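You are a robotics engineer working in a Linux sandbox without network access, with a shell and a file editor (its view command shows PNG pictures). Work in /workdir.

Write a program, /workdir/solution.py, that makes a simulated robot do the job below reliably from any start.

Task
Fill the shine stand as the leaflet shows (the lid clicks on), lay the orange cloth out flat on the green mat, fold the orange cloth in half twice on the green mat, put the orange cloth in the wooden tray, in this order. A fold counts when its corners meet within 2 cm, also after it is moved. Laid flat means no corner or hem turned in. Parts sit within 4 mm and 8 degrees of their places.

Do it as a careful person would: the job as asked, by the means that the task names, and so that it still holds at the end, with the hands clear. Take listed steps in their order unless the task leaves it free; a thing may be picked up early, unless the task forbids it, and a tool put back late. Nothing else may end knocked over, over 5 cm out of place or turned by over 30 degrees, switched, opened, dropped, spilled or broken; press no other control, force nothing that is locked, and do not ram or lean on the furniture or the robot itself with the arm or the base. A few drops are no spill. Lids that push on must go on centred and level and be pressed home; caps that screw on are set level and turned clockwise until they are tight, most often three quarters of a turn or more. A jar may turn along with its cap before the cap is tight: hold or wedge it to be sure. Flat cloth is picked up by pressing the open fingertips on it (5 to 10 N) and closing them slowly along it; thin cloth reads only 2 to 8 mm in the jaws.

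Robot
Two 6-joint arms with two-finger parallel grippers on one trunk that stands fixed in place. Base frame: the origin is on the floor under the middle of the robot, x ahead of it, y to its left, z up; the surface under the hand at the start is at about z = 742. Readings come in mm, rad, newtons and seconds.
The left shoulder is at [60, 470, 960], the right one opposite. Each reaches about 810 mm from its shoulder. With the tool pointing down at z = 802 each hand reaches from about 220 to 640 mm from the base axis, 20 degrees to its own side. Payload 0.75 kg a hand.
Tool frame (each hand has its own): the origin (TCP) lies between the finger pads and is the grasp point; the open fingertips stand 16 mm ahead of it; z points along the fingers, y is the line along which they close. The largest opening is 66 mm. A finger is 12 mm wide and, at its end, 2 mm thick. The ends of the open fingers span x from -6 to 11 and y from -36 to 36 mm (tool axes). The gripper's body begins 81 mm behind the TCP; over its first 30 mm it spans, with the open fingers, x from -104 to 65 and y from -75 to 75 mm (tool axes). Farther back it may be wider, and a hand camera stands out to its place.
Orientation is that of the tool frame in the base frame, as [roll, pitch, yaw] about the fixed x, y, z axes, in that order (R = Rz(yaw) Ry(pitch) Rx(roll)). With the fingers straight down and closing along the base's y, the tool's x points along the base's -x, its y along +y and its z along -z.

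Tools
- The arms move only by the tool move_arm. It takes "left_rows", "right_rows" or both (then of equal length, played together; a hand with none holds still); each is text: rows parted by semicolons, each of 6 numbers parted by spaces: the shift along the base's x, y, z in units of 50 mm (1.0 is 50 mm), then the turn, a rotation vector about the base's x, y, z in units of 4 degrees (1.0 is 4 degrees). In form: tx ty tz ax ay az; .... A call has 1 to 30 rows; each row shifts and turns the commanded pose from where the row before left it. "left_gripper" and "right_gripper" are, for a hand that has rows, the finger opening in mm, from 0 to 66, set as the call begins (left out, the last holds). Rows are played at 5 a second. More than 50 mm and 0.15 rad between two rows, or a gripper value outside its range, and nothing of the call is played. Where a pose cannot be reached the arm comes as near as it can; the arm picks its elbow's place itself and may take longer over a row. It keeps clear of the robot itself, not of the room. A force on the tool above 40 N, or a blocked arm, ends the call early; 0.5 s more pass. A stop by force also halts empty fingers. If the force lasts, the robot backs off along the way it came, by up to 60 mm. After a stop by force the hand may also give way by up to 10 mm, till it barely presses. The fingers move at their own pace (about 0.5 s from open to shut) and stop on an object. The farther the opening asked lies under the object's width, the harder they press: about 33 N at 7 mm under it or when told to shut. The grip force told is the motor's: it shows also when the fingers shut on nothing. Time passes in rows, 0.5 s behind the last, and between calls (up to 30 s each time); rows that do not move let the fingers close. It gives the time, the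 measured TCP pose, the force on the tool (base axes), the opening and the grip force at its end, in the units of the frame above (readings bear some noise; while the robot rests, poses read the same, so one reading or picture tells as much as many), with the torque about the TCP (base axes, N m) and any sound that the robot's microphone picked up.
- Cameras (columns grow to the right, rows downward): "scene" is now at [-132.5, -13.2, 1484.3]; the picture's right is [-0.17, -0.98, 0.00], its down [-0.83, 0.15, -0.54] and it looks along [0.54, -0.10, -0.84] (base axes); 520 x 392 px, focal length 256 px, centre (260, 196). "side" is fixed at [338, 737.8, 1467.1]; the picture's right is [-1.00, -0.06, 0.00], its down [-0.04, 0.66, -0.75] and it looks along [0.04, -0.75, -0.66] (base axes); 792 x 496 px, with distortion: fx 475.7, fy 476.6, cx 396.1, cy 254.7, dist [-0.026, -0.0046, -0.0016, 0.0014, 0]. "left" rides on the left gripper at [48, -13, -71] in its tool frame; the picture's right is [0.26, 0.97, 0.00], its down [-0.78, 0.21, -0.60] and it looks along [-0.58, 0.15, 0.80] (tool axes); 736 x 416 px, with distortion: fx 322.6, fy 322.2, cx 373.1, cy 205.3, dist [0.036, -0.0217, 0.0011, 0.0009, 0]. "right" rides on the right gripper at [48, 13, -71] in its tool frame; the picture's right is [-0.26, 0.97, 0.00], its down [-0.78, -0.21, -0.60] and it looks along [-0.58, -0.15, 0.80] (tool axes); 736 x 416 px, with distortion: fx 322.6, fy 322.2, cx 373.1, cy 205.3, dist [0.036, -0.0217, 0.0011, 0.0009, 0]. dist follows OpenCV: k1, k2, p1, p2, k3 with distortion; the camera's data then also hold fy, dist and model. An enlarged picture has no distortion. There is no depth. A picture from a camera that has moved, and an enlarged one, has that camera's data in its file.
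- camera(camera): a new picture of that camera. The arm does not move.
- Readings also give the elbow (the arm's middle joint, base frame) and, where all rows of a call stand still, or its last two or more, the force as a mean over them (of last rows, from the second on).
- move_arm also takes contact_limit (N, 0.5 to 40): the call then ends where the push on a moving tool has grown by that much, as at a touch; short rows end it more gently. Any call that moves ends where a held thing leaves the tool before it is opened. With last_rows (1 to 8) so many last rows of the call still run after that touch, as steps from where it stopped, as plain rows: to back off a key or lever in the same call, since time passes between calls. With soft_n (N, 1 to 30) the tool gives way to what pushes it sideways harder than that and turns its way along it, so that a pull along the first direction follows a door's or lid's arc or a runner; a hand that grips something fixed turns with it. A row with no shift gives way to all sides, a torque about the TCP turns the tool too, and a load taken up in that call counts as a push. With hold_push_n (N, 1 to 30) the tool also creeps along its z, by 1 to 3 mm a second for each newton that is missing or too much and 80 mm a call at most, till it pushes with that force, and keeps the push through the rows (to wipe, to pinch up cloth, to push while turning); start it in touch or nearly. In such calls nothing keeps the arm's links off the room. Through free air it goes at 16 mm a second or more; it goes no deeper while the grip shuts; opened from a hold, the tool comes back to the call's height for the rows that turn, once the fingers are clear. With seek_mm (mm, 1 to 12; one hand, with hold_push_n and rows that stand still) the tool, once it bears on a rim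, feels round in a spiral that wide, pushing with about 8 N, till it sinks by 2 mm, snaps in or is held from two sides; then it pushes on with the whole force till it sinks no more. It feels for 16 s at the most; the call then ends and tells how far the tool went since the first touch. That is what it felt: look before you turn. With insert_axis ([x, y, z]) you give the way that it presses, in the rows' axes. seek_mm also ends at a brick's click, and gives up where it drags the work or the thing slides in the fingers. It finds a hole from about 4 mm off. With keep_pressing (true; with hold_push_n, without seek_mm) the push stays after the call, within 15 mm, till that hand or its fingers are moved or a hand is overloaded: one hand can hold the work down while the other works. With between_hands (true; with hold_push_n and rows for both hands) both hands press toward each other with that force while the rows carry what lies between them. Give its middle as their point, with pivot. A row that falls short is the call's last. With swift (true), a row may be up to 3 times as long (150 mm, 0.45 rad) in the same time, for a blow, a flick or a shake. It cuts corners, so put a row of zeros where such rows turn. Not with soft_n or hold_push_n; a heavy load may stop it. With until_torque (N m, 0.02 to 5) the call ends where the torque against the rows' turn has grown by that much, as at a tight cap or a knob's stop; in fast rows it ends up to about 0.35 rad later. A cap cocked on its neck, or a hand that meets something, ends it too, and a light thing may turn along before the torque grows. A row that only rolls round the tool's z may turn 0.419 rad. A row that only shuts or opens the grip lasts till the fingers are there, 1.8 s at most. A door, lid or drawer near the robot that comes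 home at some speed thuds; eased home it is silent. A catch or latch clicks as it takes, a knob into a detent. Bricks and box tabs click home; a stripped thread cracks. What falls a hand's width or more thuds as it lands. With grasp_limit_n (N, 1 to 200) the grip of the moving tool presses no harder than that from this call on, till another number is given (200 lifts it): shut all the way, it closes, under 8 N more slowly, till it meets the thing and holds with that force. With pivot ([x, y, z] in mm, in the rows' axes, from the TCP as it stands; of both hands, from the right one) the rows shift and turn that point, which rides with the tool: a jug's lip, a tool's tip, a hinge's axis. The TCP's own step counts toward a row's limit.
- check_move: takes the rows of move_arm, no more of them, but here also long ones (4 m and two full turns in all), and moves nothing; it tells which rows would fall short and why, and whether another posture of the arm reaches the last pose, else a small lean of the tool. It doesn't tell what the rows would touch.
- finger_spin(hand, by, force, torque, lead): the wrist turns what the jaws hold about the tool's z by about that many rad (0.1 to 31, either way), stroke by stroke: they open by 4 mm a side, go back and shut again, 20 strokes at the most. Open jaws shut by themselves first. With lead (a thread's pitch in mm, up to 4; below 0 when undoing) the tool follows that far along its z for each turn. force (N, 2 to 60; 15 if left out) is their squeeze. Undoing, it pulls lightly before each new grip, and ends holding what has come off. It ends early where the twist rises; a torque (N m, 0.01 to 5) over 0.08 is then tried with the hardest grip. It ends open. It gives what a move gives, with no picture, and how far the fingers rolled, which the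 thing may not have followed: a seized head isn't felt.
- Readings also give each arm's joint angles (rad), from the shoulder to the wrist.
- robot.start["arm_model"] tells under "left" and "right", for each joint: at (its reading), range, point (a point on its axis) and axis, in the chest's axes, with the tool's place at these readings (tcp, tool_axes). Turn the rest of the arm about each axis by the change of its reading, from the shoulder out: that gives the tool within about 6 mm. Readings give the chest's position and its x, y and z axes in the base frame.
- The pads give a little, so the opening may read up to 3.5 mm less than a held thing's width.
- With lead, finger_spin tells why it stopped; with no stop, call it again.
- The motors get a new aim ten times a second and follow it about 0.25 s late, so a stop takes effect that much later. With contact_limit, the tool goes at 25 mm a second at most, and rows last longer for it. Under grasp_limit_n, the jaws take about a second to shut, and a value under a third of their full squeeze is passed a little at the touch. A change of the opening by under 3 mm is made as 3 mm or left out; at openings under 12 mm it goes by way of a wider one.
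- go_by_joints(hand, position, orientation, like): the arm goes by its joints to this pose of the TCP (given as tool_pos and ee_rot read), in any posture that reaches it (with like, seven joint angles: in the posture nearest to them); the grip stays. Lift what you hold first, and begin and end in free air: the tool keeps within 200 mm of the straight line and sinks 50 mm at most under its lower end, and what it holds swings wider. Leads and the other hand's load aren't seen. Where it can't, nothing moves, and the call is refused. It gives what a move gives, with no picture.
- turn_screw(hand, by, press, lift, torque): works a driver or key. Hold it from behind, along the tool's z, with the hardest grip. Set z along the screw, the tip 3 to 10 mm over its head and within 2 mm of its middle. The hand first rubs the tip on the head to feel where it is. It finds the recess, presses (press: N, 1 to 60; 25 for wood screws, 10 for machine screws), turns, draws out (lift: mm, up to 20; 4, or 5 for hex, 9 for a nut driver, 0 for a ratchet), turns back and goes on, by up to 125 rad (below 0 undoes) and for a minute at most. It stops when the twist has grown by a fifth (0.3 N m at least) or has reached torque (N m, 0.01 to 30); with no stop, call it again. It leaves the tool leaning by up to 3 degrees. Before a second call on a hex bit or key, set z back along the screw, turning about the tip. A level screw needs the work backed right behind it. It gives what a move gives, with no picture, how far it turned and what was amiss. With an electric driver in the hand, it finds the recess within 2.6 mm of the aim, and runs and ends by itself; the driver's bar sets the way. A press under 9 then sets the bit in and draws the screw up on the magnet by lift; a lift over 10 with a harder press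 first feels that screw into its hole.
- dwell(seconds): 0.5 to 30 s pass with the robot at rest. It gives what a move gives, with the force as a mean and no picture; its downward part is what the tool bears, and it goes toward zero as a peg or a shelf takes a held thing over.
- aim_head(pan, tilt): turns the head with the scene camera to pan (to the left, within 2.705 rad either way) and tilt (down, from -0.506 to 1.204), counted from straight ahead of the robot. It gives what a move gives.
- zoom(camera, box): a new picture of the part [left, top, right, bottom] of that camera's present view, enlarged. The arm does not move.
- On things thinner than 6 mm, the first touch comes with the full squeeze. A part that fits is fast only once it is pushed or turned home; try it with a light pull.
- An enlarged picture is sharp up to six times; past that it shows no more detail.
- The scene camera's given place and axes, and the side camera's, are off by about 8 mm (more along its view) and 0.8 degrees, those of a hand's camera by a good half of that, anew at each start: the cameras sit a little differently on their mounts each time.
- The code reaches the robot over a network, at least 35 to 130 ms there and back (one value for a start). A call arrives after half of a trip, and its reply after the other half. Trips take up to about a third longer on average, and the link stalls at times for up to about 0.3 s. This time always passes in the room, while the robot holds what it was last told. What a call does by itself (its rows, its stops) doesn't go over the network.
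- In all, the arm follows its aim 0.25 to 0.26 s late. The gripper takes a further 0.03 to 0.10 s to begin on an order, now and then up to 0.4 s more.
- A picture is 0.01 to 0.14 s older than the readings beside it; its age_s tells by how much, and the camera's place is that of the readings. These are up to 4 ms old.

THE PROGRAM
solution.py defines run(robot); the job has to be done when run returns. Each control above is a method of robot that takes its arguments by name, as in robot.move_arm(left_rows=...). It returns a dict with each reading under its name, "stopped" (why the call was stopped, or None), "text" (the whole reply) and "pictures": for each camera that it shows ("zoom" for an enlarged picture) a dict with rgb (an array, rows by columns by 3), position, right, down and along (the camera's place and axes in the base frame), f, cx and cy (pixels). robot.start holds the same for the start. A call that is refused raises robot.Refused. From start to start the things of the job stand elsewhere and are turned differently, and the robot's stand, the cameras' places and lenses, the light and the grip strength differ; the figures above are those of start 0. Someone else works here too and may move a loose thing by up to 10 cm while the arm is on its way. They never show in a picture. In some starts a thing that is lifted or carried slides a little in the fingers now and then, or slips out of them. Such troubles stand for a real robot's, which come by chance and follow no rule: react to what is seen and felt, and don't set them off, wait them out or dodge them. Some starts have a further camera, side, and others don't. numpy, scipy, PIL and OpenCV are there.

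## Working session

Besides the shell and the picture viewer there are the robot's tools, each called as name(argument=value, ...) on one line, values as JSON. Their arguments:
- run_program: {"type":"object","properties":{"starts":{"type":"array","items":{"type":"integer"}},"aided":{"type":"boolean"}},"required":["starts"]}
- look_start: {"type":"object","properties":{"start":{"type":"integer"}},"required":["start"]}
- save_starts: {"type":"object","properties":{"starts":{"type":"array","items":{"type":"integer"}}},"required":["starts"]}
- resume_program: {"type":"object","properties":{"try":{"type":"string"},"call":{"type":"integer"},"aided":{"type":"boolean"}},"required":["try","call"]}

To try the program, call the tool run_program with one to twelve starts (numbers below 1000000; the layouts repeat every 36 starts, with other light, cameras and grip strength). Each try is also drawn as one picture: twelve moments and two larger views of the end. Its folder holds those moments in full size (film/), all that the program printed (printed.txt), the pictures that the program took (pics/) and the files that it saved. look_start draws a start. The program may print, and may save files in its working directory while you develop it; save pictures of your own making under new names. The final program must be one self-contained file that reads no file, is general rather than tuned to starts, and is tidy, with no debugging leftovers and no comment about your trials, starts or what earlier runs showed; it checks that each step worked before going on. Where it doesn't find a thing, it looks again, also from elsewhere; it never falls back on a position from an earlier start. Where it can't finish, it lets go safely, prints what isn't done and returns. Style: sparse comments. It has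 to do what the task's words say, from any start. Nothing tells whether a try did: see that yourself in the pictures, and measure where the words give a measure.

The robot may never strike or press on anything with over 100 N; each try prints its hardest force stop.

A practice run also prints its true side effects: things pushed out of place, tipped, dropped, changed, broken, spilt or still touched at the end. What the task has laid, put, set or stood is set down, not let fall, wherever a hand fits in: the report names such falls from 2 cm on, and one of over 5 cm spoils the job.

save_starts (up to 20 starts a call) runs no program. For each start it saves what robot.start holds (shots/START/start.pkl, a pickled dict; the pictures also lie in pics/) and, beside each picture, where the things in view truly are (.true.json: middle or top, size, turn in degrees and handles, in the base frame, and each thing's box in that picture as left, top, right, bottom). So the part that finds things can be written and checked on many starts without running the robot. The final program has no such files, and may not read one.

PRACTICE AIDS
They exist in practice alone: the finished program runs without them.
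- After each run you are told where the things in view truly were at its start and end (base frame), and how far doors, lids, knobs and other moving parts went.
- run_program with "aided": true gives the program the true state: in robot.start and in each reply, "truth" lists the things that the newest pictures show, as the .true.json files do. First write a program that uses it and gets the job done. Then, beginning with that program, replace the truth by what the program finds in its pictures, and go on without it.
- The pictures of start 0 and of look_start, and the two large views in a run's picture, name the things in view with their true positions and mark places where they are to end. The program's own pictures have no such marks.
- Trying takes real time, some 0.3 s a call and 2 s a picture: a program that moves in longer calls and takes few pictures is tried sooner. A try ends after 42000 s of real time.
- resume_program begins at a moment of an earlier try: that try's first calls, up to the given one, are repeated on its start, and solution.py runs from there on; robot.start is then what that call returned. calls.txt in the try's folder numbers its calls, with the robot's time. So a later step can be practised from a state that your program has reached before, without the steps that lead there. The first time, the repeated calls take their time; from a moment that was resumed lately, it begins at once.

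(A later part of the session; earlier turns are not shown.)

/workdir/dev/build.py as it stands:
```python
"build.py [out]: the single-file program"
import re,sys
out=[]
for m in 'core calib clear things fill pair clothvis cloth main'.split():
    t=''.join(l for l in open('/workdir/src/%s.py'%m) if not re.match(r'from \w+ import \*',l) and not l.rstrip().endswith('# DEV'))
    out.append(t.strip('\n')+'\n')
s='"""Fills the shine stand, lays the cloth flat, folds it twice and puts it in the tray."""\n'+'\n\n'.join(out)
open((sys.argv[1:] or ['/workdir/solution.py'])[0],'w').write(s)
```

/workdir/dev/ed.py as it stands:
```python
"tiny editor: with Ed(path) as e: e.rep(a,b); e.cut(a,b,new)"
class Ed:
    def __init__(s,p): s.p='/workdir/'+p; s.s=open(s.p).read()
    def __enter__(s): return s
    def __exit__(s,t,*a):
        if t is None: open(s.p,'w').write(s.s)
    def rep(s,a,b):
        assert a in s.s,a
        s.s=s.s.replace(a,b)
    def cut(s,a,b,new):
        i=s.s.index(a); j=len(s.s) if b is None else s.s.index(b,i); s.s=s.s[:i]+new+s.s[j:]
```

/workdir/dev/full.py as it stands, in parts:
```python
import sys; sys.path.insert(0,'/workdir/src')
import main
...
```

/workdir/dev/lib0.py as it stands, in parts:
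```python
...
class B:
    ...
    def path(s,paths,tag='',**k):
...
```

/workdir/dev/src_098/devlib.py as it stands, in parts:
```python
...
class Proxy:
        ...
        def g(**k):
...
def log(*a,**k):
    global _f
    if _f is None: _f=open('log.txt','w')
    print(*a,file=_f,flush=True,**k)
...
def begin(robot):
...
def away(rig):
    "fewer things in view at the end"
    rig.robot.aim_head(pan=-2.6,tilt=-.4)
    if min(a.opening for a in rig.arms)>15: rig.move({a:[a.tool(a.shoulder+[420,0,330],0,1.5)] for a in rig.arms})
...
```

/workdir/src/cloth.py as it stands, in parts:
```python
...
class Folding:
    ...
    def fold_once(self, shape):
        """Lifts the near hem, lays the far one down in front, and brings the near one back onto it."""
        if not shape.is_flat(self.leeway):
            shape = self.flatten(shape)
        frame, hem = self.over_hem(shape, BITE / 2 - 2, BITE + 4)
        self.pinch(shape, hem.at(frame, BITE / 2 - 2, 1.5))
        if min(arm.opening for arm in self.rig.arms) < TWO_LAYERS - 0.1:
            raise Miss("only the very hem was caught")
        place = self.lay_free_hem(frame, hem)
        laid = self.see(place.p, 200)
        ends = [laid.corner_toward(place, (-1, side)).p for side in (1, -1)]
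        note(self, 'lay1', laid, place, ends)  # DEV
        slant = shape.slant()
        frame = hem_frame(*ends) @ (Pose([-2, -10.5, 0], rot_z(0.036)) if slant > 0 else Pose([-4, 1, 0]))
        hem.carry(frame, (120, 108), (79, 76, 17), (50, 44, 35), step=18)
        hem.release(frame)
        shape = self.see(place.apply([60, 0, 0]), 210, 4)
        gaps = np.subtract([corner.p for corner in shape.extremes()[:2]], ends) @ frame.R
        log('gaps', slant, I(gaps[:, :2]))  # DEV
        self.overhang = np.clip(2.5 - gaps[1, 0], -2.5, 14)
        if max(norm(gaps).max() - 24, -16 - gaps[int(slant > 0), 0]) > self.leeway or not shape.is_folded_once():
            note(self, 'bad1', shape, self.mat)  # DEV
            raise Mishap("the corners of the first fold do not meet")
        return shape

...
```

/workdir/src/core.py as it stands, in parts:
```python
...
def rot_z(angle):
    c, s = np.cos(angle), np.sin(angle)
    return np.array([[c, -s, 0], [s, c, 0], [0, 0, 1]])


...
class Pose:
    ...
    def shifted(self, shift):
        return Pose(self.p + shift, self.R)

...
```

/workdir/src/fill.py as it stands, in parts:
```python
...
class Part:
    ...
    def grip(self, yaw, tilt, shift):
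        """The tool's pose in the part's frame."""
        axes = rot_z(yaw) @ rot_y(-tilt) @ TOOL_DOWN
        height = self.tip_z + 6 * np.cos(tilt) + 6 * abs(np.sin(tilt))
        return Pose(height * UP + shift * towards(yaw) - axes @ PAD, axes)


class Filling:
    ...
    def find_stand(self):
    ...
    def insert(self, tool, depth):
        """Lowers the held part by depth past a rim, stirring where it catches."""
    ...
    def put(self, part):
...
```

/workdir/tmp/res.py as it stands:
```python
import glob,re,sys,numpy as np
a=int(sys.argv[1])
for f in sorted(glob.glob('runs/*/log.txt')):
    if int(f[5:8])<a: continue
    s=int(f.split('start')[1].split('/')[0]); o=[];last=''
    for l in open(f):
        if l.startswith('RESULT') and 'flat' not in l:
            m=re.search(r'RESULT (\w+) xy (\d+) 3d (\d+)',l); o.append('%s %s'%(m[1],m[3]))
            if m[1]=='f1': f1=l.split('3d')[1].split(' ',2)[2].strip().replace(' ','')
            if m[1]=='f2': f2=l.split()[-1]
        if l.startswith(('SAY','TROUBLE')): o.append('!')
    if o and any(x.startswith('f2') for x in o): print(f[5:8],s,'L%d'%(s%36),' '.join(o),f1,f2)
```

run_program(starts=[752,788,745,781,768,728,725,720,721,733,723,735], aided=true)

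```text
start 752: the program ran to its end; ended at 318 s after 208 calls; force stops 0; side effects: none; picture: runs/104_start752/film.png
truly, at the start (base frame, mm): small wax tin middle [475.0, 125.0, 754.0], turned 47.0 degrees; white lotion bottle middle [363.0, 171.0, 775.0], turned 76.0 degrees; red shine brush middle [460.0, 213.0, 755.0], turned 163.0 degrees; dauber middle [505.0, 280.0, 797.0], turned -90.0 degrees; blue tin lid middle [611.0, 325.0, 745.0], turned -119.0 degrees; orange cloth middle [557.0, -133.0, 753.0], its own corners [[646.0, -34.0, 744.0], [709.0, -179.0, 743.0], [503.0, -273.0, 743.0], [382.0, -41.0, 743.0]], 52% lying open; green mat top [595.0, -150.0, 742.0], turned -90.0 degrees; wooden tray top [565.0, -500.0, 745.0], turned -90.0 degrees; dark heel lift middle [455.0, 586.0, 763.0], turned -90.0 degrees; pale heel lift middle [455.0, 491.0, 763.0], turned -90.0 degrees; pale heel lift middle [560.0, 586.0, 763.0], turned -90.0 degrees; dark heel lift middle [560.0, 491.0, 763.0], turned -90.0 degrees; steel shank middle [455.0, 400.0, 762.0], turned 0.0 degrees
truly, at the end (base frame, mm): small wax tin middle [475.0, 125.0, 754.0], turned 47.0 degrees; red shine brush middle [460.0, 213.0, 755.0], turned 163.0 degrees; dauber middle [505.0, 280.0, 797.0], turned -90.0 degrees; blue tin lid middle [611.0, 325.0, 745.0], turned -119.0 degrees; orange cloth middle [561.0, -494.0, 750.0], its own corners [[651.0, -423.0, 755.0], [641.0, -424.0, 746.0], [646.0, -426.0, 746.0], [641.0, -427.0, 752.0]], 25% lying open; green mat top [595.0, -150.0, 742.0], turned -90.0 degrees; wooden tray top [565.0, -500.0, 745.0], turned -90.0 degrees; pale heel lift middle [455.0, 491.0, 763.0], turned -90.0 degrees; steel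 shank middle [455.0, 400.0, 762.0], turned 0.0 degrees; dark heel lift middle [455.0, 586.0, 763.0], turned -90.0 degrees; dark heel lift middle [560.0, 491.0, 763.0], turned -90.0 degrees; cork filler middle [560.0, 400.0, 762.0], turned 0.0 degrees; wooden tray middle [565.0, -500.0, 753.0], turned -90.0 degrees; pale heel lift middle [560.0, 586.0, 763.0], turned -90.0 degrees

start 788: the program ran to its end; ended at 342 s after 219 calls; force stops 0; side effects: none; picture: runs/104_start788/film.png
truly, at the start (base frame, mm): small wax tin middle [475.0, 125.0, 754.0], turned 47.0 degrees; white lotion bottle middle [363.0, 171.0, 775.0], turned 76.0 degrees; red shine brush middle [460.0, 213.0, 755.0], turned 163.0 degrees; dauber middle [505.0, 280.0, 797.0], turned -90.0 degrees; blue tin lid middle [611.0, 325.0, 745.0], turned -119.0 degrees; orange cloth middle [557.0, -133.0, 753.0], its own corners [[646.0, -34.0, 744.0], [709.0, -179.0, 743.0], [503.0, -273.0, 743.0], [382.0, -41.0, 743.0]], 52% lying open; green mat top [595.0, -150.0, 742.0], turned -90.0 degrees; wooden tray top [565.0, -500.0, 745.0], turned -90.0 degrees
truly, at the end (base frame, mm): small wax tin middle [475.0, 125.0, 754.0], turned 47.0 degrees; white lotion bottle middle [363.0, 171.0, 775.0], turned 76.0 degrees; red shine brush middle [460.0, 213.0, 755.0], turned 163.0 degrees; dauber middle [505.0, 280.0, 797.0], turned -90.0 degrees; blue tin lid middle [611.0, 325.0, 745.0], turned -119.0 degrees; orange cloth middle [562.0, -497.0, 750.0], its own corners [[651.0, -422.0, 748.0], [643.0, -426.0, 746.0], [645.0, -428.0, 747.0], [646.0, -436.0, 749.0]], 26% lying open; green mat top [595.0, -150.0, 742.0], turned -90.0 degrees; wooden tray top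 [565.0, -500.0, 745.0], turned -90.0 degrees; dark heel lift middle [560.0, 491.0, 763.0], turned -90.0 degrees; cork filler middle [560.0, 400.0, 762.0], turned 0.0 degrees; wooden tray middle [565.0, -500.0, 753.0], turned -90.0 degrees
Trying again: the cloth did not turn

start 745: the program ran to its end; ended at 292 s after 198 calls; force stops 0; side effects: none; picture: runs/104_start745/film.png
truly, at the start (base frame, mm): small wax tin middle [346.0, 109.0, 754.0], turned 102.0 degrees; white lotion bottle middle [346.0, 324.0, 775.0], turned -108.0 degrees; red shine brush middle [435.0, 107.0, 756.0], turned -115.0 degrees; dauber middle [455.0, 280.0, 797.0], turned -90.0 degrees; blue tin lid middle [374.0, 229.0, 745.0], turned 83.0 degrees; orange cloth middle [559.0, -182.0, 752.0], its own corners [[654.0, -90.0, 743.0], [704.0, -241.0, 743.0], [505.0, -317.0, 743.0], [396.0, -73.0, 743.0]], 53% lying open; green mat top [545.0, -150.0, 742.0], turned -90.0 degrees; wooden tray top [515.0, -500.0, 745.0], turned -90.0 degrees; steel shank middle [405.0, 400.0, 762.0], turned 0.0 degrees; cork filler middle [510.0, 400.0, 762.0], turned 0.0 degrees; pale heel lift middle [405.0, 491.0, 763.0], turned -90.0 degrees; dark heel lift middle [510.0, 491.0, 763.0], turned -90.0 degrees
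truly, at the end (base frame, mm): small wax tin middle [346.0, 109.0, 754.0], turned 102.0 degrees; red shine brush middle [435.0, 108.0, 756.0], turned -114.0 degrees; dauber middle [455.0, 280.0, 797.0], turned -90.0 degrees; blue tin lid middle [374.0, 229.0, 745.0], turned 83.0 degrees; orange cloth middle [511.0, -491.0, 750.0], its own corners [[601.0, -418.0, 747.0], [593.0, -421.0, 746.0], [594.0, -422.0, 747.0], [590.0, -430.0, 752.0]], 25% lying open; green mat top [545.0, -150.0, 742.0], turned -90.0 degrees; wooden tray top [515.0, -500.0, 745.0], turned -90.0 degrees; pale heel lift middle [405.0, 491.0, 763.0], turned -90.0 degrees; steel shank middle [405.0, 400.0, 762.0], turned 0.0 degrees; dark heel lift middle [510.0, 491.0, 763.0], turned -90.0 degrees; cork filler middle [510.0, 400.0, 762.0], turned 0.0 degrees; wooden tray middle [515.0, -500.0, 753.0], turned -90.0 degrees; steel toe plate middle [616.0, 488.0, 761.0], turned -90.0 degrees; ribbed top piece middle [615.0, 586.0, 763.0], turned -90.0 degrees

start 781: the program ran to its end; ended at 313 s after 206 calls; force stops 0; side effects: none; picture: runs/104_start781/film.png
truly, at the start (base frame, mm): small wax tin middle [346.0, 109.0, 754.0], turned 102.0 degrees; white lotion bottle middle [346.0, 324.0, 775.0], turned -108.0 degrees; red shine brush middle [435.0, 107.0, 756.0], turned -115.0 degrees; dauber middle [455.0, 280.0, 797.0], turned -90.0 degrees; blue tin lid middle [374.0, 229.0, 745.0], turned 83.0 degrees; orange cloth middle [559.0, -182.0, 752.0], its own corners [[654.0, -90.0, 743.0], [704.0, -241.0, 743.0], [505.0, -317.0, 743.0], [396.0, -73.0, 743.0]], 53% lying open; green mat top [545.0, -150.0, 742.0], turned -90.0 degrees; wooden tray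 top [515.0, -500.0, 745.0], turned -90.0 degrees; steel shank middle [405.0, 400.0, 762.0], turned 0.0 degrees
truly, at the end (base frame, mm): small wax tin middle [346.0, 109.0, 754.0], turned 102.0 degrees; white lotion bottle middle [346.0, 324.0, 775.0], turned -108.0 degrees; red shine brush middle [435.0, 107.0, 756.0], turned -115.0 degrees; dauber middle [455.0, 280.0, 797.0], turned -90.0 degrees; blue tin lid middle [374.0, 229.0, 745.0], turned 83.0 degrees; orange cloth middle [512.0, -493.0, 750.0], its own corners [[605.0, -421.0, 751.0], [595.0, -424.0, 746.0], [595.0, -423.0, 748.0], [595.0, -426.0, 749.0]], 26% lying open; green mat top [545.0, -150.0, 742.0], turned -90.0 degrees; wooden tray top [515.0, -500.0, 745.0], turned -90.0 degrees; steel shank middle [405.0, 400.0, 762.0], turned 0.0 degrees; dark heel lift middle [510.0, 491.0, 763.0], turned -90.0 degrees; cork filler middle [510.0, 400.0, 762.0], turned 0.0 degrees; wooden tray middle [515.0, -500.0, 753.0], turned -90.0 degrees

start 768: the program ran to its end; ended at 299 s after 201 calls; force stops 0; side effects: none; picture: runs/104_start768/film.png
truly, at the start (base frame, mm): small wax tin middle [349.0, 92.0, 754.0], turned -71.0 degrees; white lotion bottle middle [372.0, 274.0, 775.0], turned 178.0 degrees; red shine brush middle [445.0, 120.0, 755.0], turned -109.0 degrees; dauber middle [455.0, 230.0, 797.0], turned -90.0 degrees; blue tin lid middle [451.0, 293.0, 745.0], turned 69.0 degrees; orange cloth middle [505.0, -187.0, 753.0], its own corners [[593.0, -87.0, 744.0], [657.0, -232.0, 743.0], [455.0, -328.0, 743.0], [330.0, -95.0, 743.0]], 52% lying open; green mat top [545.0, -200.0, 742.0], turned -90.0 degrees; wooden tray top [515.0, -550.0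, 745.0], turned -90.0 degrees; steel shank middle [405.0, 350.0, 762.0], turned 0.0 degrees; cork filler middle [510.0, 350.0, 762.0], turned 0.0 degrees; pale heel lift middle [405.0, 441.0, 763.0], turned -90.0 degrees; dark heel lift middle [510.0, 441.0, 763.0], turned -90.0 degrees
truly, at the end (base frame, mm): small wax tin middle [349.0, 92.0, 754.0], turned -71.0 degrees; white lotion bottle middle [372.0, 274.0, 775.0], turned 178.0 degrees; red shine brush middle [445.0, 120.0, 755.0], turned -109.0 degrees; dauber middle [455.0, 230.0, 797.0], turned -90.0 degrees; blue tin lid middle [451.0, 293.0, 745.0], turned 69.0 degrees; orange cloth middle [512.0, -541.0, 750.0], its own corners [[604.0, -467.0, 750.0], [596.0, -472.0, 746.0], [599.0, -475.0, 747.0], [591.0, -473.0, 749.0]], 26% lying open; green mat top [545.0, -200.0, 742.0], turned -90.0 degrees; wooden tray top [515.0, -550.0, 745.0], turned -90.0 degrees; pale heel lift middle [405.0, 441.0, 763.0], turned -90.0 degrees; steel shank middle [405.0, 350.0, 762.0], turned 0.0 degrees; dark heel lift middle [510.0, 441.0, 763.0], turned -90.0 degrees; cork filler middle [510.0, 350.0, 762.0], turned 0.0 degrees; wooden tray middle [515.0, -550.0, 753.0], turned -90.0 degrees; steel toe plate middle [616.0, 439.0, 761.0], turned -90.0 degrees

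start 728: the program ran to its end; ended at 308 s after 198 calls; force stops 0; side effects: none; picture: runs/104_start728/film.png
truly, at the start (base frame, mm): small wax tin middle [295.0, 96.0, 754.0], turned 152.0 degrees; white lotion bottle middle [288.0, 283.0, 775.0], turned -95.0 degrees; red shine brush middle [386.0, 135.0, 755.0], turned 112.0 degrees; dauber middle [405.0, 230.0, 797.0], turned -90.0 degrees; blue tin lid middle [295.0, 210.0, 745.0], turned -87.0 degrees; orange cloth middle [543.0, -167.0, 753.0], its own corners [[643.0, -81.0, 744.0], [688.0, -232.0, 743.0], [471.0, -297.0, 743.0], [381.0, -54.0, 743.0]], 52% lying open; green mat top [495.0, -200.0, 742.0], turned -90.0 degrees; wooden tray top [465.0, -550.0, 745.0], turned -90.0 degrees; steel shank middle [355.0, 350.0, 762.0], turned 0.0 degrees
truly, at the end (base frame, mm): small wax tin middle [295.0, 96.0, 754.0], turned 152.0 degrees; white lotion bottle middle [288.0, 283.0, 775.0], turned -95.0 degrees; red shine brush middle [386.0, 135.0, 755.0], turned 112.0 degrees; dauber middle [405.0, 230.0, 797.0], turned -90.0 degrees; blue tin lid middle [295.0, 210.0, 745.0], turned -87.0 degrees; orange cloth middle [461.0, -545.0, 750.0], its own corners [[554.0, -475.0, 750.0], [544.0, -476.0, 746.0], [548.0, -476.0, 747.0], [546.0, -482.0, 749.0]], 26% lying open; green mat top [495.0, -200.0, 742.0], turned -90.0 degrees; wooden tray top [465.0, -550.0, 745.0], turned -90.0 degrees; pale heel lift middle [355.0, 441.0, 763.0], turned -90.0 degrees; dark heel lift middle [355.0, 536.0, 763.0], turned -90.0 degrees; steel shank middle [355.0, 350.0, 762.0], turned 0.0 degrees; dark heel lift middle [460.0, 441.0, 763.0], turned -90.0 degrees; pale heel lift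 middle [460.0, 536.0, 763.0], turned -90.0 degrees; cork filler middle [460.0, 350.0, 762.0], turned 0.0 degrees; wooden tray middle [465.0, -550.0, 753.0], turned -90.0 degrees; steel toe plate middle [566.0, 438.0, 761.0], turned -90.0 degrees

start 725: the program ran to its end; ended at 310 s after 200 calls; force stops 0; side effects: none; picture: runs/104_start725/film.png
truly, at the start (base frame, mm): small wax tin middle [346.0, 110.0, 754.0], turned 154.0 degrees; white lotion bottle middle [350.0, 237.0, 775.0], turned -147.0 degrees; red shine brush middle [446.0, 107.0, 756.0], turned 115.0 degrees; dauber middle [455.0, 280.0, 797.0], turned -90.0 degrees; blue tin lid middle [590.0, 302.0, 745.0], turned -35.0 degrees; orange cloth middle [527.0, -128.0, 753.0], its own corners [[588.0, -11.0, 744.0], [685.0, -136.0, 743.0], [512.0, -275.0, 743.0], [336.0, -83.0, 743.0]], 51% lying open; green mat top [545.0, -150.0, 742.0], turned -90.0 degrees; wooden tray top [515.0, -500.0, 745.0], turned -90.0 degrees; steel shank middle [405.0, 400.0, 762.0], turned 0.0 degrees; cork filler middle [510.0, 400.0, 762.0], turned 0.0 degrees
truly, at the end (base frame, mm): small wax tin middle [346.0, 110.0, 754.0], turned 154.0 degrees; white lotion bottle middle [350.0, 237.0, 775.0], turned -147.0 degrees; dauber middle [455.0, 280.0, 797.0], turned -90.0 degrees; blue tin lid middle [590.0, 302.0, 745.0], turned -35.0 degrees; orange cloth middle [512.0, -495.0, 750.0], its own corners [[603.0, -423.0, 750.0], [598.0, -425.0, 746.0], [600.0, -427.0, 747.0], [593.0, -433.0, 749.0]], 26% lying open; green mat top [545.0, -150.0, 742.0], turned -90.0 degrees; wooden tray top [515.0, -500.0, 745.0], turned -90.0 degrees; pale heel lift middle [405.0,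 491.0, 763.0], turned -90.0 degrees; steel shank middle [405.0, 400.0, 762.0], turned 0.0 degrees; dark heel lift middle [405.0, 586.0, 763.0], turned -90.0 degrees; dark heel lift middle [510.0, 491.0, 763.0], turned -90.0 degrees; cork filler middle [510.0, 400.0, 762.0], turned 0.0 degrees; wooden tray middle [515.0, -500.0, 753.0], turned -90.0 degrees; pale heel lift middle [510.0, 586.0, 763.0], turned -90.0 degrees; steel toe plate middle [616.0, 488.0, 761.0], turned -90.0 degrees; ribbed top piece middle [615.0, 586.0, 763.0], turned -90.0 degrees

start 720: the program ran to its end; ended at 302 s after 203 calls; force stops 0; side effects: none; picture: runs/104_start720/film.png
truly, at the start (base frame, mm): small wax tin middle [300.0, 303.0, 754.0], turned -103.0 degrees; white lotion bottle middle [324.0, 372.0, 775.0], turned -62.0 degrees; red shine brush middle [318.0, 179.0, 755.0], turned 57.0 degrees; dauber middle [405.0, 330.0, 797.0], turned -90.0 degrees; blue tin lid middle [480.0, 353.0, 745.0], turned -23.0 degrees; orange cloth middle [514.0, -100.0, 753.0], its own corners [[633.0, -41.0, 745.0], [636.0, -200.0, 743.0], [414.0, -211.0, 743.0], [396.0, 55.0, 743.0]], 52% lying open; green mat top [495.0, -100.0, 742.0], turned -90.0 degrees; wooden tray top [465.0, -450.0, 745.0], turned -90.0 degrees; steel shank middle [355.0, 450.0, 762.0], turned 0.0 degrees; cork filler middle [460.0, 450.0, 762.0], turned 0.0 degrees; pale heel lift middle [355.0, 541.0, 763.0], turned -90.0 degrees; dark heel lift middle [460.0, 541.0, 763.0], turned -90.0 degrees; wooden tray middle [465.0, -450.0, 753.0], turned -90.0 degrees
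truly, at the end (base frame, mm): small wax tin middle [300.0, 303.0, 754.0], turned -103.0 degrees; white lotion bottle middle [324.0, 372.0, 775.0], turned -62.0 degrees; red shine brush middle [318.0, 179.0, 755.0], turned 57.0 degrees; dauber middle [405.0, 330.0, 797.0], turned -90.0 degrees; blue tin lid middle [480.0, 353.0, 745.0], turned -23.0 degrees; orange cloth middle [467.0, -446.0, 750.0], its own corners [[562.0, -376.0, 751.0], [551.0, -379.0, 746.0], [555.0, -379.0, 747.0], [552.0, -383.0, 749.0]], 26% lying open; green mat top [495.0, -100.0, 742.0], turned -90.0 degrees; wooden tray top [465.0, -450.0, 745.0], turned -90.0 degrees; steel shank middle [355.0, 450.0, 762.0], turned 0.0 degrees; cork filler middle [460.0, 450.0, 762.0], turned 0.0 degrees; wooden tray middle [465.0, -450.0, 753.0], turned -90.0 degrees

start 721: the program ran to its end; ended at 295 s after 203 calls; force stops 0; side effects: none; picture: runs/104_start721/film.png
truly, at the start (base frame, mm): small wax tin middle [241.0, 160.0, 754.0], turned 138.0 degrees; white lotion bottle middle [260.0, 334.0, 775.0], turned 57.0 degrees; red shine brush middle [347.0, 162.0, 756.0], turned 129.0 degrees; dauber middle [355.0, 330.0, 797.0], turned -90.0 degrees; blue tin lid middle [252.0, 263.0, 745.0], turned 96.0 degrees; orange cloth middle [457.0, -58.0, 753.0], its own corners [[545.0, 43.0, 744.0], [608.0, -102.0, 743.0], [417.0, -199.0, 743.0], [280.0, 29.0, 743.0]], 52% lying open; green mat top [445.0, -100.0, 742.0], turned -90.0 degrees; wooden tray top [415.0, -450.0, 745.0], turned -90.0 degrees
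truly, at the end (base frame, mm): small wax tin middle [241.0, 160.0, 754.0], turned 138.0 degrees; white lotion bottle middle [260.0, 334.0, 775.0], turned 57.0 degrees; red shine brush middle [347.0, 162.0, 756.0], turned 129.0 degrees; dauber middle [355.0, 330.0, 797.0], turned -90.0 degrees; blue tin lid middle [252.0, 263.0, 745.0], turned 96.0 degrees; orange cloth middle [411.0, -447.0, 750.0], its own corners [[495.0, -367.0, 751.0], [497.0, -378.0, 746.0], [497.0, -378.0, 748.0], [487.0, -378.0, 750.0]], 26% lying open; green mat top [445.0, -100.0, 742.0], turned -90.0 degrees; wooden tray top [415.0, -450.0, 745.0], turned -90.0 degrees; cork filler middle [410.0, 450.0, 762.0], turned 0.0 degrees; dark heel lift middle [410.0, 541.0, 763.0], turned -90.0 degrees; wooden tray middle [415.0, -450.0, 753.0], turned -90.0 degrees; steel toe plate middle [516.0, 538.0, 761.0], turned -90.0 degrees; ribbed top piece middle [515.0, 636.0, 763.0], turned -90.0 degrees

start 733: the program ran to its end; ended at 304 s after 197 calls; force stops 0; side effects: none; picture: runs/104_start733/film.png
truly, at the start (base frame, mm): small wax tin middle [331.0, 129.0, 754.0], turned -23.0 degrees; white lotion bottle middle [351.0, 288.0, 775.0], turned -96.0 degrees; red shine brush middle [439.0, 118.0, 755.0], turned 20.0 degrees; dauber middle [455.0, 280.0, 797.0], turned -90.0 degrees; blue tin lid middle [340.0, 217.0, 745.0], turned -145.0 degrees; orange cloth middle [578.0, -201.0, 753.0], its own corners [[678.0, -114.0, 744.0], [723.0, -265.0, 743.0], [512.0, -332.0, 743.0], [418.0, -89.0, 743.0]], 52% lying open; green mat top [545.0, -150.0, 742.0], turned -90.0 degrees; wooden tray top [515.0, -500.0, 745.0], turned -90.0 degrees; steel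 shank middle [405.0, 400.0, 762.0], turned 0.0 degrees
truly, at the end (base frame, mm): small wax tin middle [331.0, 129.0, 754.0], turned -23.0 degrees; white lotion bottle middle [351.0, 288.0, 775.0], turned -96.0 degrees; red shine brush middle [439.0, 118.0, 755.0], turned 20.0 degrees; dauber middle [455.0, 280.0, 797.0], turned -90.0 degrees; blue tin lid middle [340.0, 217.0, 745.0], turned -145.0 degrees; orange cloth middle [508.0, -494.0, 750.0], its own corners [[599.0, -421.0, 750.0], [594.0, -424.0, 746.0], [595.0, -426.0, 747.0], [592.0, -431.0, 749.0]], 25% lying open; green mat top [545.0, -150.0, 742.0], turned -90.0 degrees; wooden tray top [515.0, -500.0, 745.0], turned -90.0 degrees; steel shank middle [405.0, 400.0, 762.0], turned 0.0 degrees; dark heel lift middle [510.0, 491.0, 763.0], turned -90.0 degrees; cork filler middle [510.0, 400.0, 762.0], turned 0.0 degrees; wooden tray middle [515.0, -500.0, 753.0], turned -90.0 degrees; steel toe plate middle [616.0, 488.0, 761.0], turned -90.0 degrees; ribbed top piece middle [615.0, 586.0, 763.0], turned -90.0 degrees

start 723: the program ran to its end; ended at 295 s after 200 calls; force stops 0; side effects: none; picture: runs/104_start723/film.png
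truly, at the start (base frame, mm): small wax tin middle [305.0, 183.0, 754.0], turned 148.0 degrees; white lotion bottle middle [502.0, 366.0, 775.0], turned 154.0 degrees; red shine brush middle [406.0, 233.0, 755.0], turned -81.0 degrees; dauber middle [405.0, 330.0, 797.0], turned -90.0 degrees; blue tin lid middle [332.0, 305.0, 745.0], turned -2.0 degrees; orange cloth middle [461.0, -102.0, 753.0], its own corners [[550.0, -2.0, 744.0], [613.0, -147.0, 743.0], [410.0, -242.0, 743.0], [287.0, -8.0, 743.0]], 52% lying open; green mat top [495.0, -100.0, 742.0], turned -90.0 degrees; wooden tray top [465.0, -450.0, 745.0], turned -90.0 degrees; steel shank middle [355.0, 450.0, 762.0], turned 0.0 degrees; cork filler middle [460.0, 450.0, 762.0], turned 0.0 degrees; pale heel lift middle [355.0, 541.0, 763.0], turned -90.0 degrees; dark heel lift middle [460.0, 541.0, 763.0], turned -90.0 degrees; steel toe plate middle [566.0, 538.0, 761.0], turned -90.0 degrees
truly, at the end (base frame, mm): small wax tin middle [305.0, 183.0, 754.0], turned 148.0 degrees; white lotion bottle middle [502.0, 366.0, 775.0], turned 154.0 degrees; red shine brush middle [406.0, 233.0, 755.0], turned -81.0 degrees; dauber middle [405.0, 330.0, 797.0], turned -90.0 degrees; blue tin lid middle [332.0, 305.0, 745.0], turned -2.0 degrees; orange cloth middle [462.0, -447.0, 750.0], its own corners [[555.0, -375.0, 750.0], [545.0, -377.0, 746.0], [545.0, -376.0, 748.0], [545.0, -387.0, 750.0]], 26% lying open; green mat top [495.0, -100.0, 742.0], turned -90.0 degrees; wooden tray top [465.0, -450.0, 745.0], turned -90.0 degrees; steel shank middle [355.0, 450.0, 762.0], turned 0.0 degrees; pale heel lift middle [355.0, 541.0, 763.0], turned -90.0 degrees; cork filler middle [460.0,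 450.0, 762.0], turned 0.0 degrees; dark heel lift middle [460.0, 541.0, 763.0], turned -90.0 degrees; wooden tray middle [465.0, -450.0, 753.0], turned -90.0 degrees; pale heel lift middle [460.0, 636.0, 763.0], turned -90.0 degrees; steel toe plate middle [566.0, 538.0, 761.0], turned -90.0 degrees; ribbed top piece middle [565.0, 636.0, 763.0], turned -90.0 degrees

start 735: the program ran to its end; ended at 303 s after 205 calls; force stops 0; side effects: none; picture: runs/104_start735/film.png
truly, at the start (base frame, mm): small wax tin middle [305.0, 127.0, 754.0], turned -74.0 degrees; white lotion bottle middle [270.0, 372.0, 775.0], turned -58.0 degrees; red shine brush middle [381.0, 187.0, 755.0], turned 92.0 degrees; dauber middle [405.0, 280.0, 797.0], turned -90.0 degrees; blue tin lid middle [257.0, 281.0, 745.0], turned 35.0 degrees; orange cloth middle [462.0, -176.0, 753.0], its own corners [[552.0, -78.0, 743.0], [613.0, -224.0, 743.0], [409.0, -318.0, 743.0], [289.0, -78.0, 743.0]], 53% lying open; green mat top [495.0, -150.0, 742.0], turned -90.0 degrees; wooden tray top [465.0, -500.0, 745.0], turned -90.0 degrees; steel shank middle [355.0, 400.0, 762.0], turned 0.0 degrees; cork filler middle [460.0, 400.0, 762.0], turned 0.0 degrees
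truly, at the end (base frame, mm): small wax tin middle [305.0, 127.0, 754.0], turned -74.0 degrees; white lotion bottle middle [270.0, 372.0, 775.0], turned -58.0 degrees; red shine brush middle [381.0, 187.0, 755.0], turned 92.0 degrees; dauber middle [405.0, 280.0, 797.0], turned -90.0 degrees; blue tin lid middle [257.0, 281.0, 745.0], turned 35.0 degrees; orange cloth middle [460.0, -494.0, 750.0], its own corners [[554.0, -426.0, 751.0], [545.0, -426.0, 746.0], [546.0, -427.0, 747.0], [543.0, -430.0, 749.0]], 26% lying open; green mat top [495.0, -150.0, 742.0], turned -90.0 degrees; wooden tray top [465.0, -500.0, 745.0], turned -90.0 degrees; pale heel lift middle [355.0, 491.0, 763.0], turned -90.0 degrees; steel shank middle [355.0, 400.0, 762.0], turned 0.0 degrees; dark heel lift middle [460.0, 491.0, 763.0], turned -90.0 degrees; cork filler middle [460.0, 400.0, 762.0], turned 0.0 degrees; wooden tray middle [465.0, -500.0, 753.0], turned -90.0 degrees
```

```bash
cd /workdir; python3 tmp/res.py 104; grep -H "^SAY\|TROUBLE\|STOPPED" runs/104_*/log.txt | cut -c1-150; grep -h "^gaps" runs/104_*/log.txt | tr '\n' ' '
```

```text
104 720 L0 f1 13 f2 15 pat 13 face 14 stow 12 [[4,-8,2],[2,-13,0]] [[0,-5,11],[-9,2,1],[1,-3,1],[-10,0,9]]
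104 721 L1 f1 17 f2 16 pat 16 face 15 stow 14 [[6,-9,2],[13,-10,2]] [[-3,-6,13],[-13,-8,1],[-3,-8,1],[-12,3,9]]
104 723 L3 f1 14 f2 19 pat 18 face 17 stow 16 [[1,-9,2],[7,-11,2]] [[-2,-8,9],[-6,-4,1],[4,-3,1],[-13,0,8]]
104 725 L5 f1 11 f2 17 pat 14 face 14 stow 14 [[10,-4,2],[4,-6,0]] [[-3,-2,16],[-10,-4,1],[-2,-4,1],[-12,4,12]]
104 728 L8 f1 12 f2 16 pat 16 face 16 stow 11 [[6,-8,2],[6,-9,0]] [[-1,-11,7],[-6,-6,1],[3,-8,1],[-12,-5,5]]
104 733 L13 f1 12 f2 17 pat 13 face 13 stow 12 [[6,-6,2],[7,-9,2]] [[0,-2,14],[-11,-3,1],[-3,-3,1],[-13,1,13]]
104 735 L15 f1 11 f2 13 pat 12 face 11 stow 12 [[1,-6,2],[4,-9,0]] [[-4,-8,11],[-11,-3,1],[-2,-6,2],[-12,-1,8]]
104 745 L25 f1 11 f2 17 pat 21 face 20 stow 17 [[6,-8,2],[3,-8,0]] [[1,-7,5],[-12,-4,1],[-5,-5,2],[-12,3,9]]
104 752 L32 f1 12 f2 14 pat 12 face 13 stow 13 [[2,-10,5],[0,-8,1]] [[-4,-5,12],[-12,-2,1],[-5,-5,2],[-15,0,10]]
104 768 L12 f1 10 f2 16 pat 14 face 14 stow 14 [[6,-6,2],[4,-8,2]] [[2,-5,13],[-8,-4,1],[-1,-3,1],[-10,3,11]]
104 781 L25 f1 11 f2 12 pat 12 face 11 stow 12 [[4,-10,2],[5,-8,0]] [[-5,-9,10],[-12,-5,1],[-4,-6,1],[-14,-4,6]]
104 788 L32 f1 11 f2 16 pat 16 ! face 18 stow 15 [[6,-8,2],[2,-10,0]] [[-1,-7,5],[-13,-4,1],[-3,-6,2],[-17,-2,7]]
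runs/104_start788/log.txt:SAY face_tray the cloth did not turn
gaps 1 [[-7,1],[6,-17]] gaps 1 [[-5,1],[2,0]] gaps 1 [[-5,1],[9,-16]] gaps 1 [[-11,2],[2,-10]] gaps 1 [[-6,1],[9,-17]] gaps 1 [[-3,1],[2,-12]] gaps 1 [[-4,1],[6,-15]] gaps 1 [[-7,1],[2,-13]] gaps 1 [[-5,2],[-1,-11]] gaps 1 [[-5,1],[6,-15]] gaps 1 [[-5,1],[2,-12]] gaps 1 [[-5,1],[0,-11]] 
```

```bash
cd /workdir; cat > tmp/e.py <<'E'
from ed import Ed
with Ed('src/cloth.py') as e:
    e.rep("Pose([-2, -10.5, 0], rot_z(0.036))","Pose([-2.3, -9.7, 0], rot_z(0.034))")
E
PYTHONPATH=dev python3 tmp/e.py; for f in 080_start85 101_start356 019_start12; do echo == $f; grep -m1 -B4 -A9 "held thing left" runs/$f/log.txt | cut -c1-150; done; grep -l "ALL FILLED" runs/*/log.txt | wc -l; grep -c "" /dev/null; grep -H "thud" runs/*/log.txt runs/*/printed.txt | cut -c1-100 | head
```

```text
== 080_start85
    brush 0.99    bottle 1.0    dauber 0.67
plan brush [-6. 10. -4. 12. 22.]
  near 1.0 [-2.6 -0.6  0.5] TRUE 2.7 0.7 -0.5 t0
  shut 93 l -0.9 -0.1 -2.1 F0 0 2 o33.9
STOPPED 95 stopped in row 13 (left hand): the held thing left the tool; the commanded pose is now the measured one
    brush 0.84    bottle 1.0    dauber 0.65
plan brush [-9. -4. -4. 12. 22.]
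  near 0.44 [-1.  -4.2  1. ] TRUE -7.0 -1.9 15.0 t19
    brush 0.84    bottle 1.0    dauber 0.67
plan brush [-9. -4. -4. 12. 22.]
  near 0.45 [-1.8 -5.4  5.5] TRUE -6.1 -0.8 10.5 t19
  askew 0.99 [ -4.5  -6.9  17.5  -1.8 -14.7  -7.6] TRUE 0.3 0.0 -1.0 t19
  shut 109 l -2.3 0.5 -1.7 F-3 2 3 o34.3
  in hand 0.92 [ 5.4 -0.3 -1.8] [ 0.   0.8 -0.4] TRUE 0.5 -0.8 0.5 t3
== 101_start356
plan brush [-13.  10. -10.   0.  22.]
lean 0.2
  near 0.97 [-2.2  1.2  1.3] TRUE 2.7 -1.5 -1.3 t0
  shut 103 l -0.2 0.8 -1.0 F0 1 1 o34.1
STOPPED 105 stopped in row 5 (left hand): the held thing left the tool; the commanded pose is now the measured one
    brush 0.98    bottle 1.0    dauber 0.72
plan brush [-12.  11. -10.   0.  22.]
lean 0.2
  near 0.0 [0. 0. 0.] TRUE -18.8 -74.0 0.0 t0
    brush 0.96    bottle 1.0    dauber 0.73
plan brush [-13.   9. -11.   0. -16.]
lean 0.2
  near 0.99 [ 0.  -0.1  1.9] TRUE 0.3 -0.2 -1.9 t0
  shut 121 l -1.0 -0.1 -2.2 F-1 0 2 o34.1
== 019_start12
plan tin lid 6.0 [  8. -45. -30.]
  near 0.79 [0.1 0.6 0. ] ('true-est', [0.3, -0.1, 0.0], 'tilt', 0)
  down 62 ('l', [1.6, 0.6, 7.4], 'F', [-7.9, 3.0, 19.0], 'o', 65.4)
  shut 63 ('l', [5.7, 4.0, 7.3], 'F', [-4.2, 3.6, 20.8], 'o', 50.6)
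STOPPED 64 stopped in row 2 (left hand): the held thing left the tool; the commanded pose is now the measured one
  in hand 0.45 [ 1.5  1.5 24.6] [-0.2 -7.8 -0. ] stand [-0.5  0.1  0. ]
  truth ('true-est', [-86.6, 119.0, -19.5], 'tilt', 0)
  over 72 ('l', [-2.4, 0.3, -3.3], 'F', [-7.3, 5.3, 0.4], 'o', 0.0)
  rim 73 ('l', [0.1, -0.4, -2.2], 'F', [-0.8, -0.6, 2.0], 'o', 0.0)
  seated 74 ('l', [-1.6, 1.0, -6.9], 'F', [-1.6, 0.8, 1.0], 'o', 0.0)
  pressed 75 ('l', [-5.5, 3.6, -17.2], 'F', [0.1, -0.3, 0.7], 'o', 0.0)
  pressed 76 ('l', [-10.4, 6.6, -26.1], 'F', [-0.5, -0.1, 7.5], 'o', 0.0)
  pressed 77 ('l', [-10.3, 6.7, -26.1], 'F', [-2.0, 0.8, 13.5], 'o', 0.0)
  placed 0.22 [-1.3  1.8  0. ] ('true-est', [-83.9, 118.2, -29.0], 'tilt', 0)
129
0
runs/102_start696/log.txt:TEXT 129 heard: thud
```

```bash
cd /workdir; cat > solution.py <<'E'
import sys; sys.path.insert(0,'/workdir/src')
from fill import *
class F(Filling):
    def take(s,part):
        if part is not s.bottle or getattr(s,'did',0): return super().take(part)
        part.tip_z,part.width=56,19
        r=super().take(part); part.tip_z,part.width=28,31; s.fake=r is not None; s.did=s.fake
        return r
    def in_hand(s,part,grip):
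        if getattr(s,'fake',0): s.fake=0; log('TRUEGRIP',grip.p); g=super().in_hand(part,grip.shifted(-28*UP)); log('GOT',g.p); return g
        return super().in_hand(part,grip)
def run(robot):
    rig,mat=begin(robot); f=F(rig,mat); f.find_stand(); f.parts=[f.bottle,f.tin,f.lid,f.brush,f.dauber]
    log('PUT',f.put(f.bottle)); away(rig)
E
```

```text
(no output)
```

run_program(starts=[768,720], aided=true)

```text
start 768: the program ran to its end; ended at 83 s after 59 calls; force stops 0; side effects: none; picture: runs/105_start768/film.png
truly, at the start (base frame, mm): small wax tin middle [349.0, 92.0, 754.0], turned -71.0 degrees; white lotion bottle middle [372.0, 274.0, 775.0], turned 178.0 degrees; red shine brush middle [445.0, 120.0, 755.0], turned -109.0 degrees; dauber middle [455.0, 230.0, 797.0], turned -90.0 degrees; blue tin lid middle [451.0, 293.0, 745.0], turned 69.0 degrees; orange cloth middle [505.0, -187.0, 753.0], its own corners [[593.0, -87.0, 744.0], [657.0, -232.0, 743.0], [455.0, -328.0, 743.0], [330.0, -95.0, 743.0]], 52% lying open; green mat top [545.0, -200.0, 742.0], turned -90.0 degrees; wooden tray top [515.0, -550.0, 745.0], turned -90.0 degrees; steel shank middle [405.0, 350.0, 762.0], turned 0.0 degrees; cork filler middle [510.0, 350.0, 762.0], turned 0.0 degrees; pale heel lift middle [405.0, 441.0, 763.0], turned -90.0 degrees; dark heel lift middle [510.0, 441.0, 763.0], turned -90.0 degrees
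truly, at the end (base frame, mm): small wax tin middle [349.0, 92.0, 754.0], turned -71.0 degrees; white lotion bottle middle [546.0, 80.0, 783.0], turned 178.0 degrees; red shine brush middle [445.0, 120.0, 755.0], turned -109.0 degrees; dauber middle [455.0, 230.0, 797.0], turned -90.0 degrees; blue tin lid middle [451.0, 293.0, 745.0], turned 69.0 degrees; orange cloth middle [505.0, -187.0, 753.0], its own corners [[593.0, -87.0, 744.0], [657.0, -232.0, 743.0], [455.0, -328.0, 743.0], [330.0, -95.0, 743.0]], 52% lying open; green mat top [545.0, -200.0, 742.0], turned -90.0 degrees; wooden tray top [515.0, -550.0, 745.0], turned -90.0 degrees

start 720: the program ran to its end; ended at 85 s after 60 calls; force stops 0; side effects: none; picture: runs/105_start720/film.png
truly, at the start (base frame, mm): small wax tin middle [300.0, 303.0, 754.0], turned -103.0 degrees; white lotion bottle middle [324.0, 372.0, 775.0], turned -62.0 degrees; red shine brush middle [318.0, 179.0, 755.0], turned 57.0 degrees; dauber middle [405.0, 330.0, 797.0], turned -90.0 degrees; blue tin lid middle [480.0, 353.0, 745.0], turned -23.0 degrees; orange cloth middle [514.0, -100.0, 753.0], its own corners [[633.0, -41.0, 745.0], [636.0, -200.0, 743.0], [414.0, -211.0, 743.0], [396.0, 55.0, 743.0]], 52% lying open; green mat top [495.0, -100.0, 742.0], turned -90.0 degrees; wooden tray top [465.0, -450.0, 745.0], turned -90.0 degrees; steel shank middle [355.0, 450.0, 762.0], turned 0.0 degrees; cork filler middle [460.0, 450.0, 762.0], turned 0.0 degrees; pale heel lift middle [355.0, 541.0, 763.0], turned -90.0 degrees; dark heel lift middle [460.0, 541.0, 763.0], turned -90.0 degrees; wooden tray middle [465.0, -450.0, 753.0], turned -90.0 degrees
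truly, at the end (base frame, mm): small wax tin middle [300.0, 303.0, 754.0], turned -103.0 degrees; white lotion bottle middle [496.0, 181.0, 783.0], turned -76.0 degrees; red shine brush middle [318.0, 179.0, 755.0], turned 57.0 degrees; dauber middle [405.0, 330.0, 797.0], turned -90.0 degrees; blue tin lid middle [480.0, 353.0, 745.0], turned -23.0 degrees; orange cloth middle [514.0, -100.0, 753.0], its own corners [[633.0, -41.0, 745.0], [636.0, -200.0, 743.0], [414.0, -211.0, 743.0], [396.0, 55.0, 743.0]], 52% lying open; green mat top [495.0, -100.0, 742.0], turned -90.0 degrees; wooden tray top [465.0, -450.0, 745.0], turned -90.0 degrees
```

```bash
cd /workdir; for d in runs/105_*; do grep -A16 "plan bottle" $d/log.txt | cut -c1-150; done
```

```text
plan bottle [17. 12. 12.  0.  0.]
lean 0
  near 0.99 [ 0.3  0.1 -0.1] TRUE -0.8 0.1 0.1 t0
  shut 43 l -3.2 -1.0 -0.1 F-2 0 5 o18.3
TRUEGRIP [-0.3  0.1 71.9]
  in hand 0.99 [ 0.2  0.2 -0.2] [ 0.2 -0.2  0. ] TRUE -0.6 0.3 -0.0 t1
GOT [-0.2 -0.2 71.8]
  down 5.6 51 l 0.7 0.6 0.1 F2 -1 1 o18.3
  down 0.8 52 l 0.6 0.6 -0.3 F1 0 1 o18.3
  placed 0.88 [-0.8  0.6  0.3] [-0.3 -0.2 -0. ] TRUE -0.3 0.5 0.0 t0
PUT True
plan bottle [13. 11. 12.  0. 22.]
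lean 0
  near 0.86 [-0.2 -0.4 -0.9] TRUE 0.2 0.0 0.9 t0
  shut 42 l 0.8 0.6 1.2 F-1 2 4 o18.4
TRUEGRIP [-1.5  0.4 75.2]
  in hand 0.96 [ 1.  -0.5  1.9] [ 0.6 -0.1 -0.1] TRUE -0.3 -0.4 -0.3 t1
GOT [-1.   0.4 74.3]
  down 4.7 50 l -0.4 -0.0 -0.8 F1 -1 2 o18.4
  down -0.0 51 l -0.3 -0.3 -0.2 F1 0 4 o18.4
  placed 0.89 [-0.4  0.   0.1] [ 0.1 -0.2  0. ] TRUE -0.1 -0.3 0.0 t0
PUT True
```

```bash
cd /workdir; python3 dev/build.py solution.py && python3 dev/lint.py solution.py; wc -l solution.py; cp solution.py dev/solution_106.py; rm -rf dev/src_106; cp -r src dev/src_106; grep -n "DEV\|log(\|open(" solution.py | head
```

```text
undefined set() lines 2127
2127 solution.py
556:    light = np.log(view.rgb[..., :2].sum(2, dtype=np.float32) + 10)
837:    return np.log(blur(rgb, 0.7) + 8)
1389:    logs = np.log(blur(unclipped(rgb), 0.8) + 8)
```

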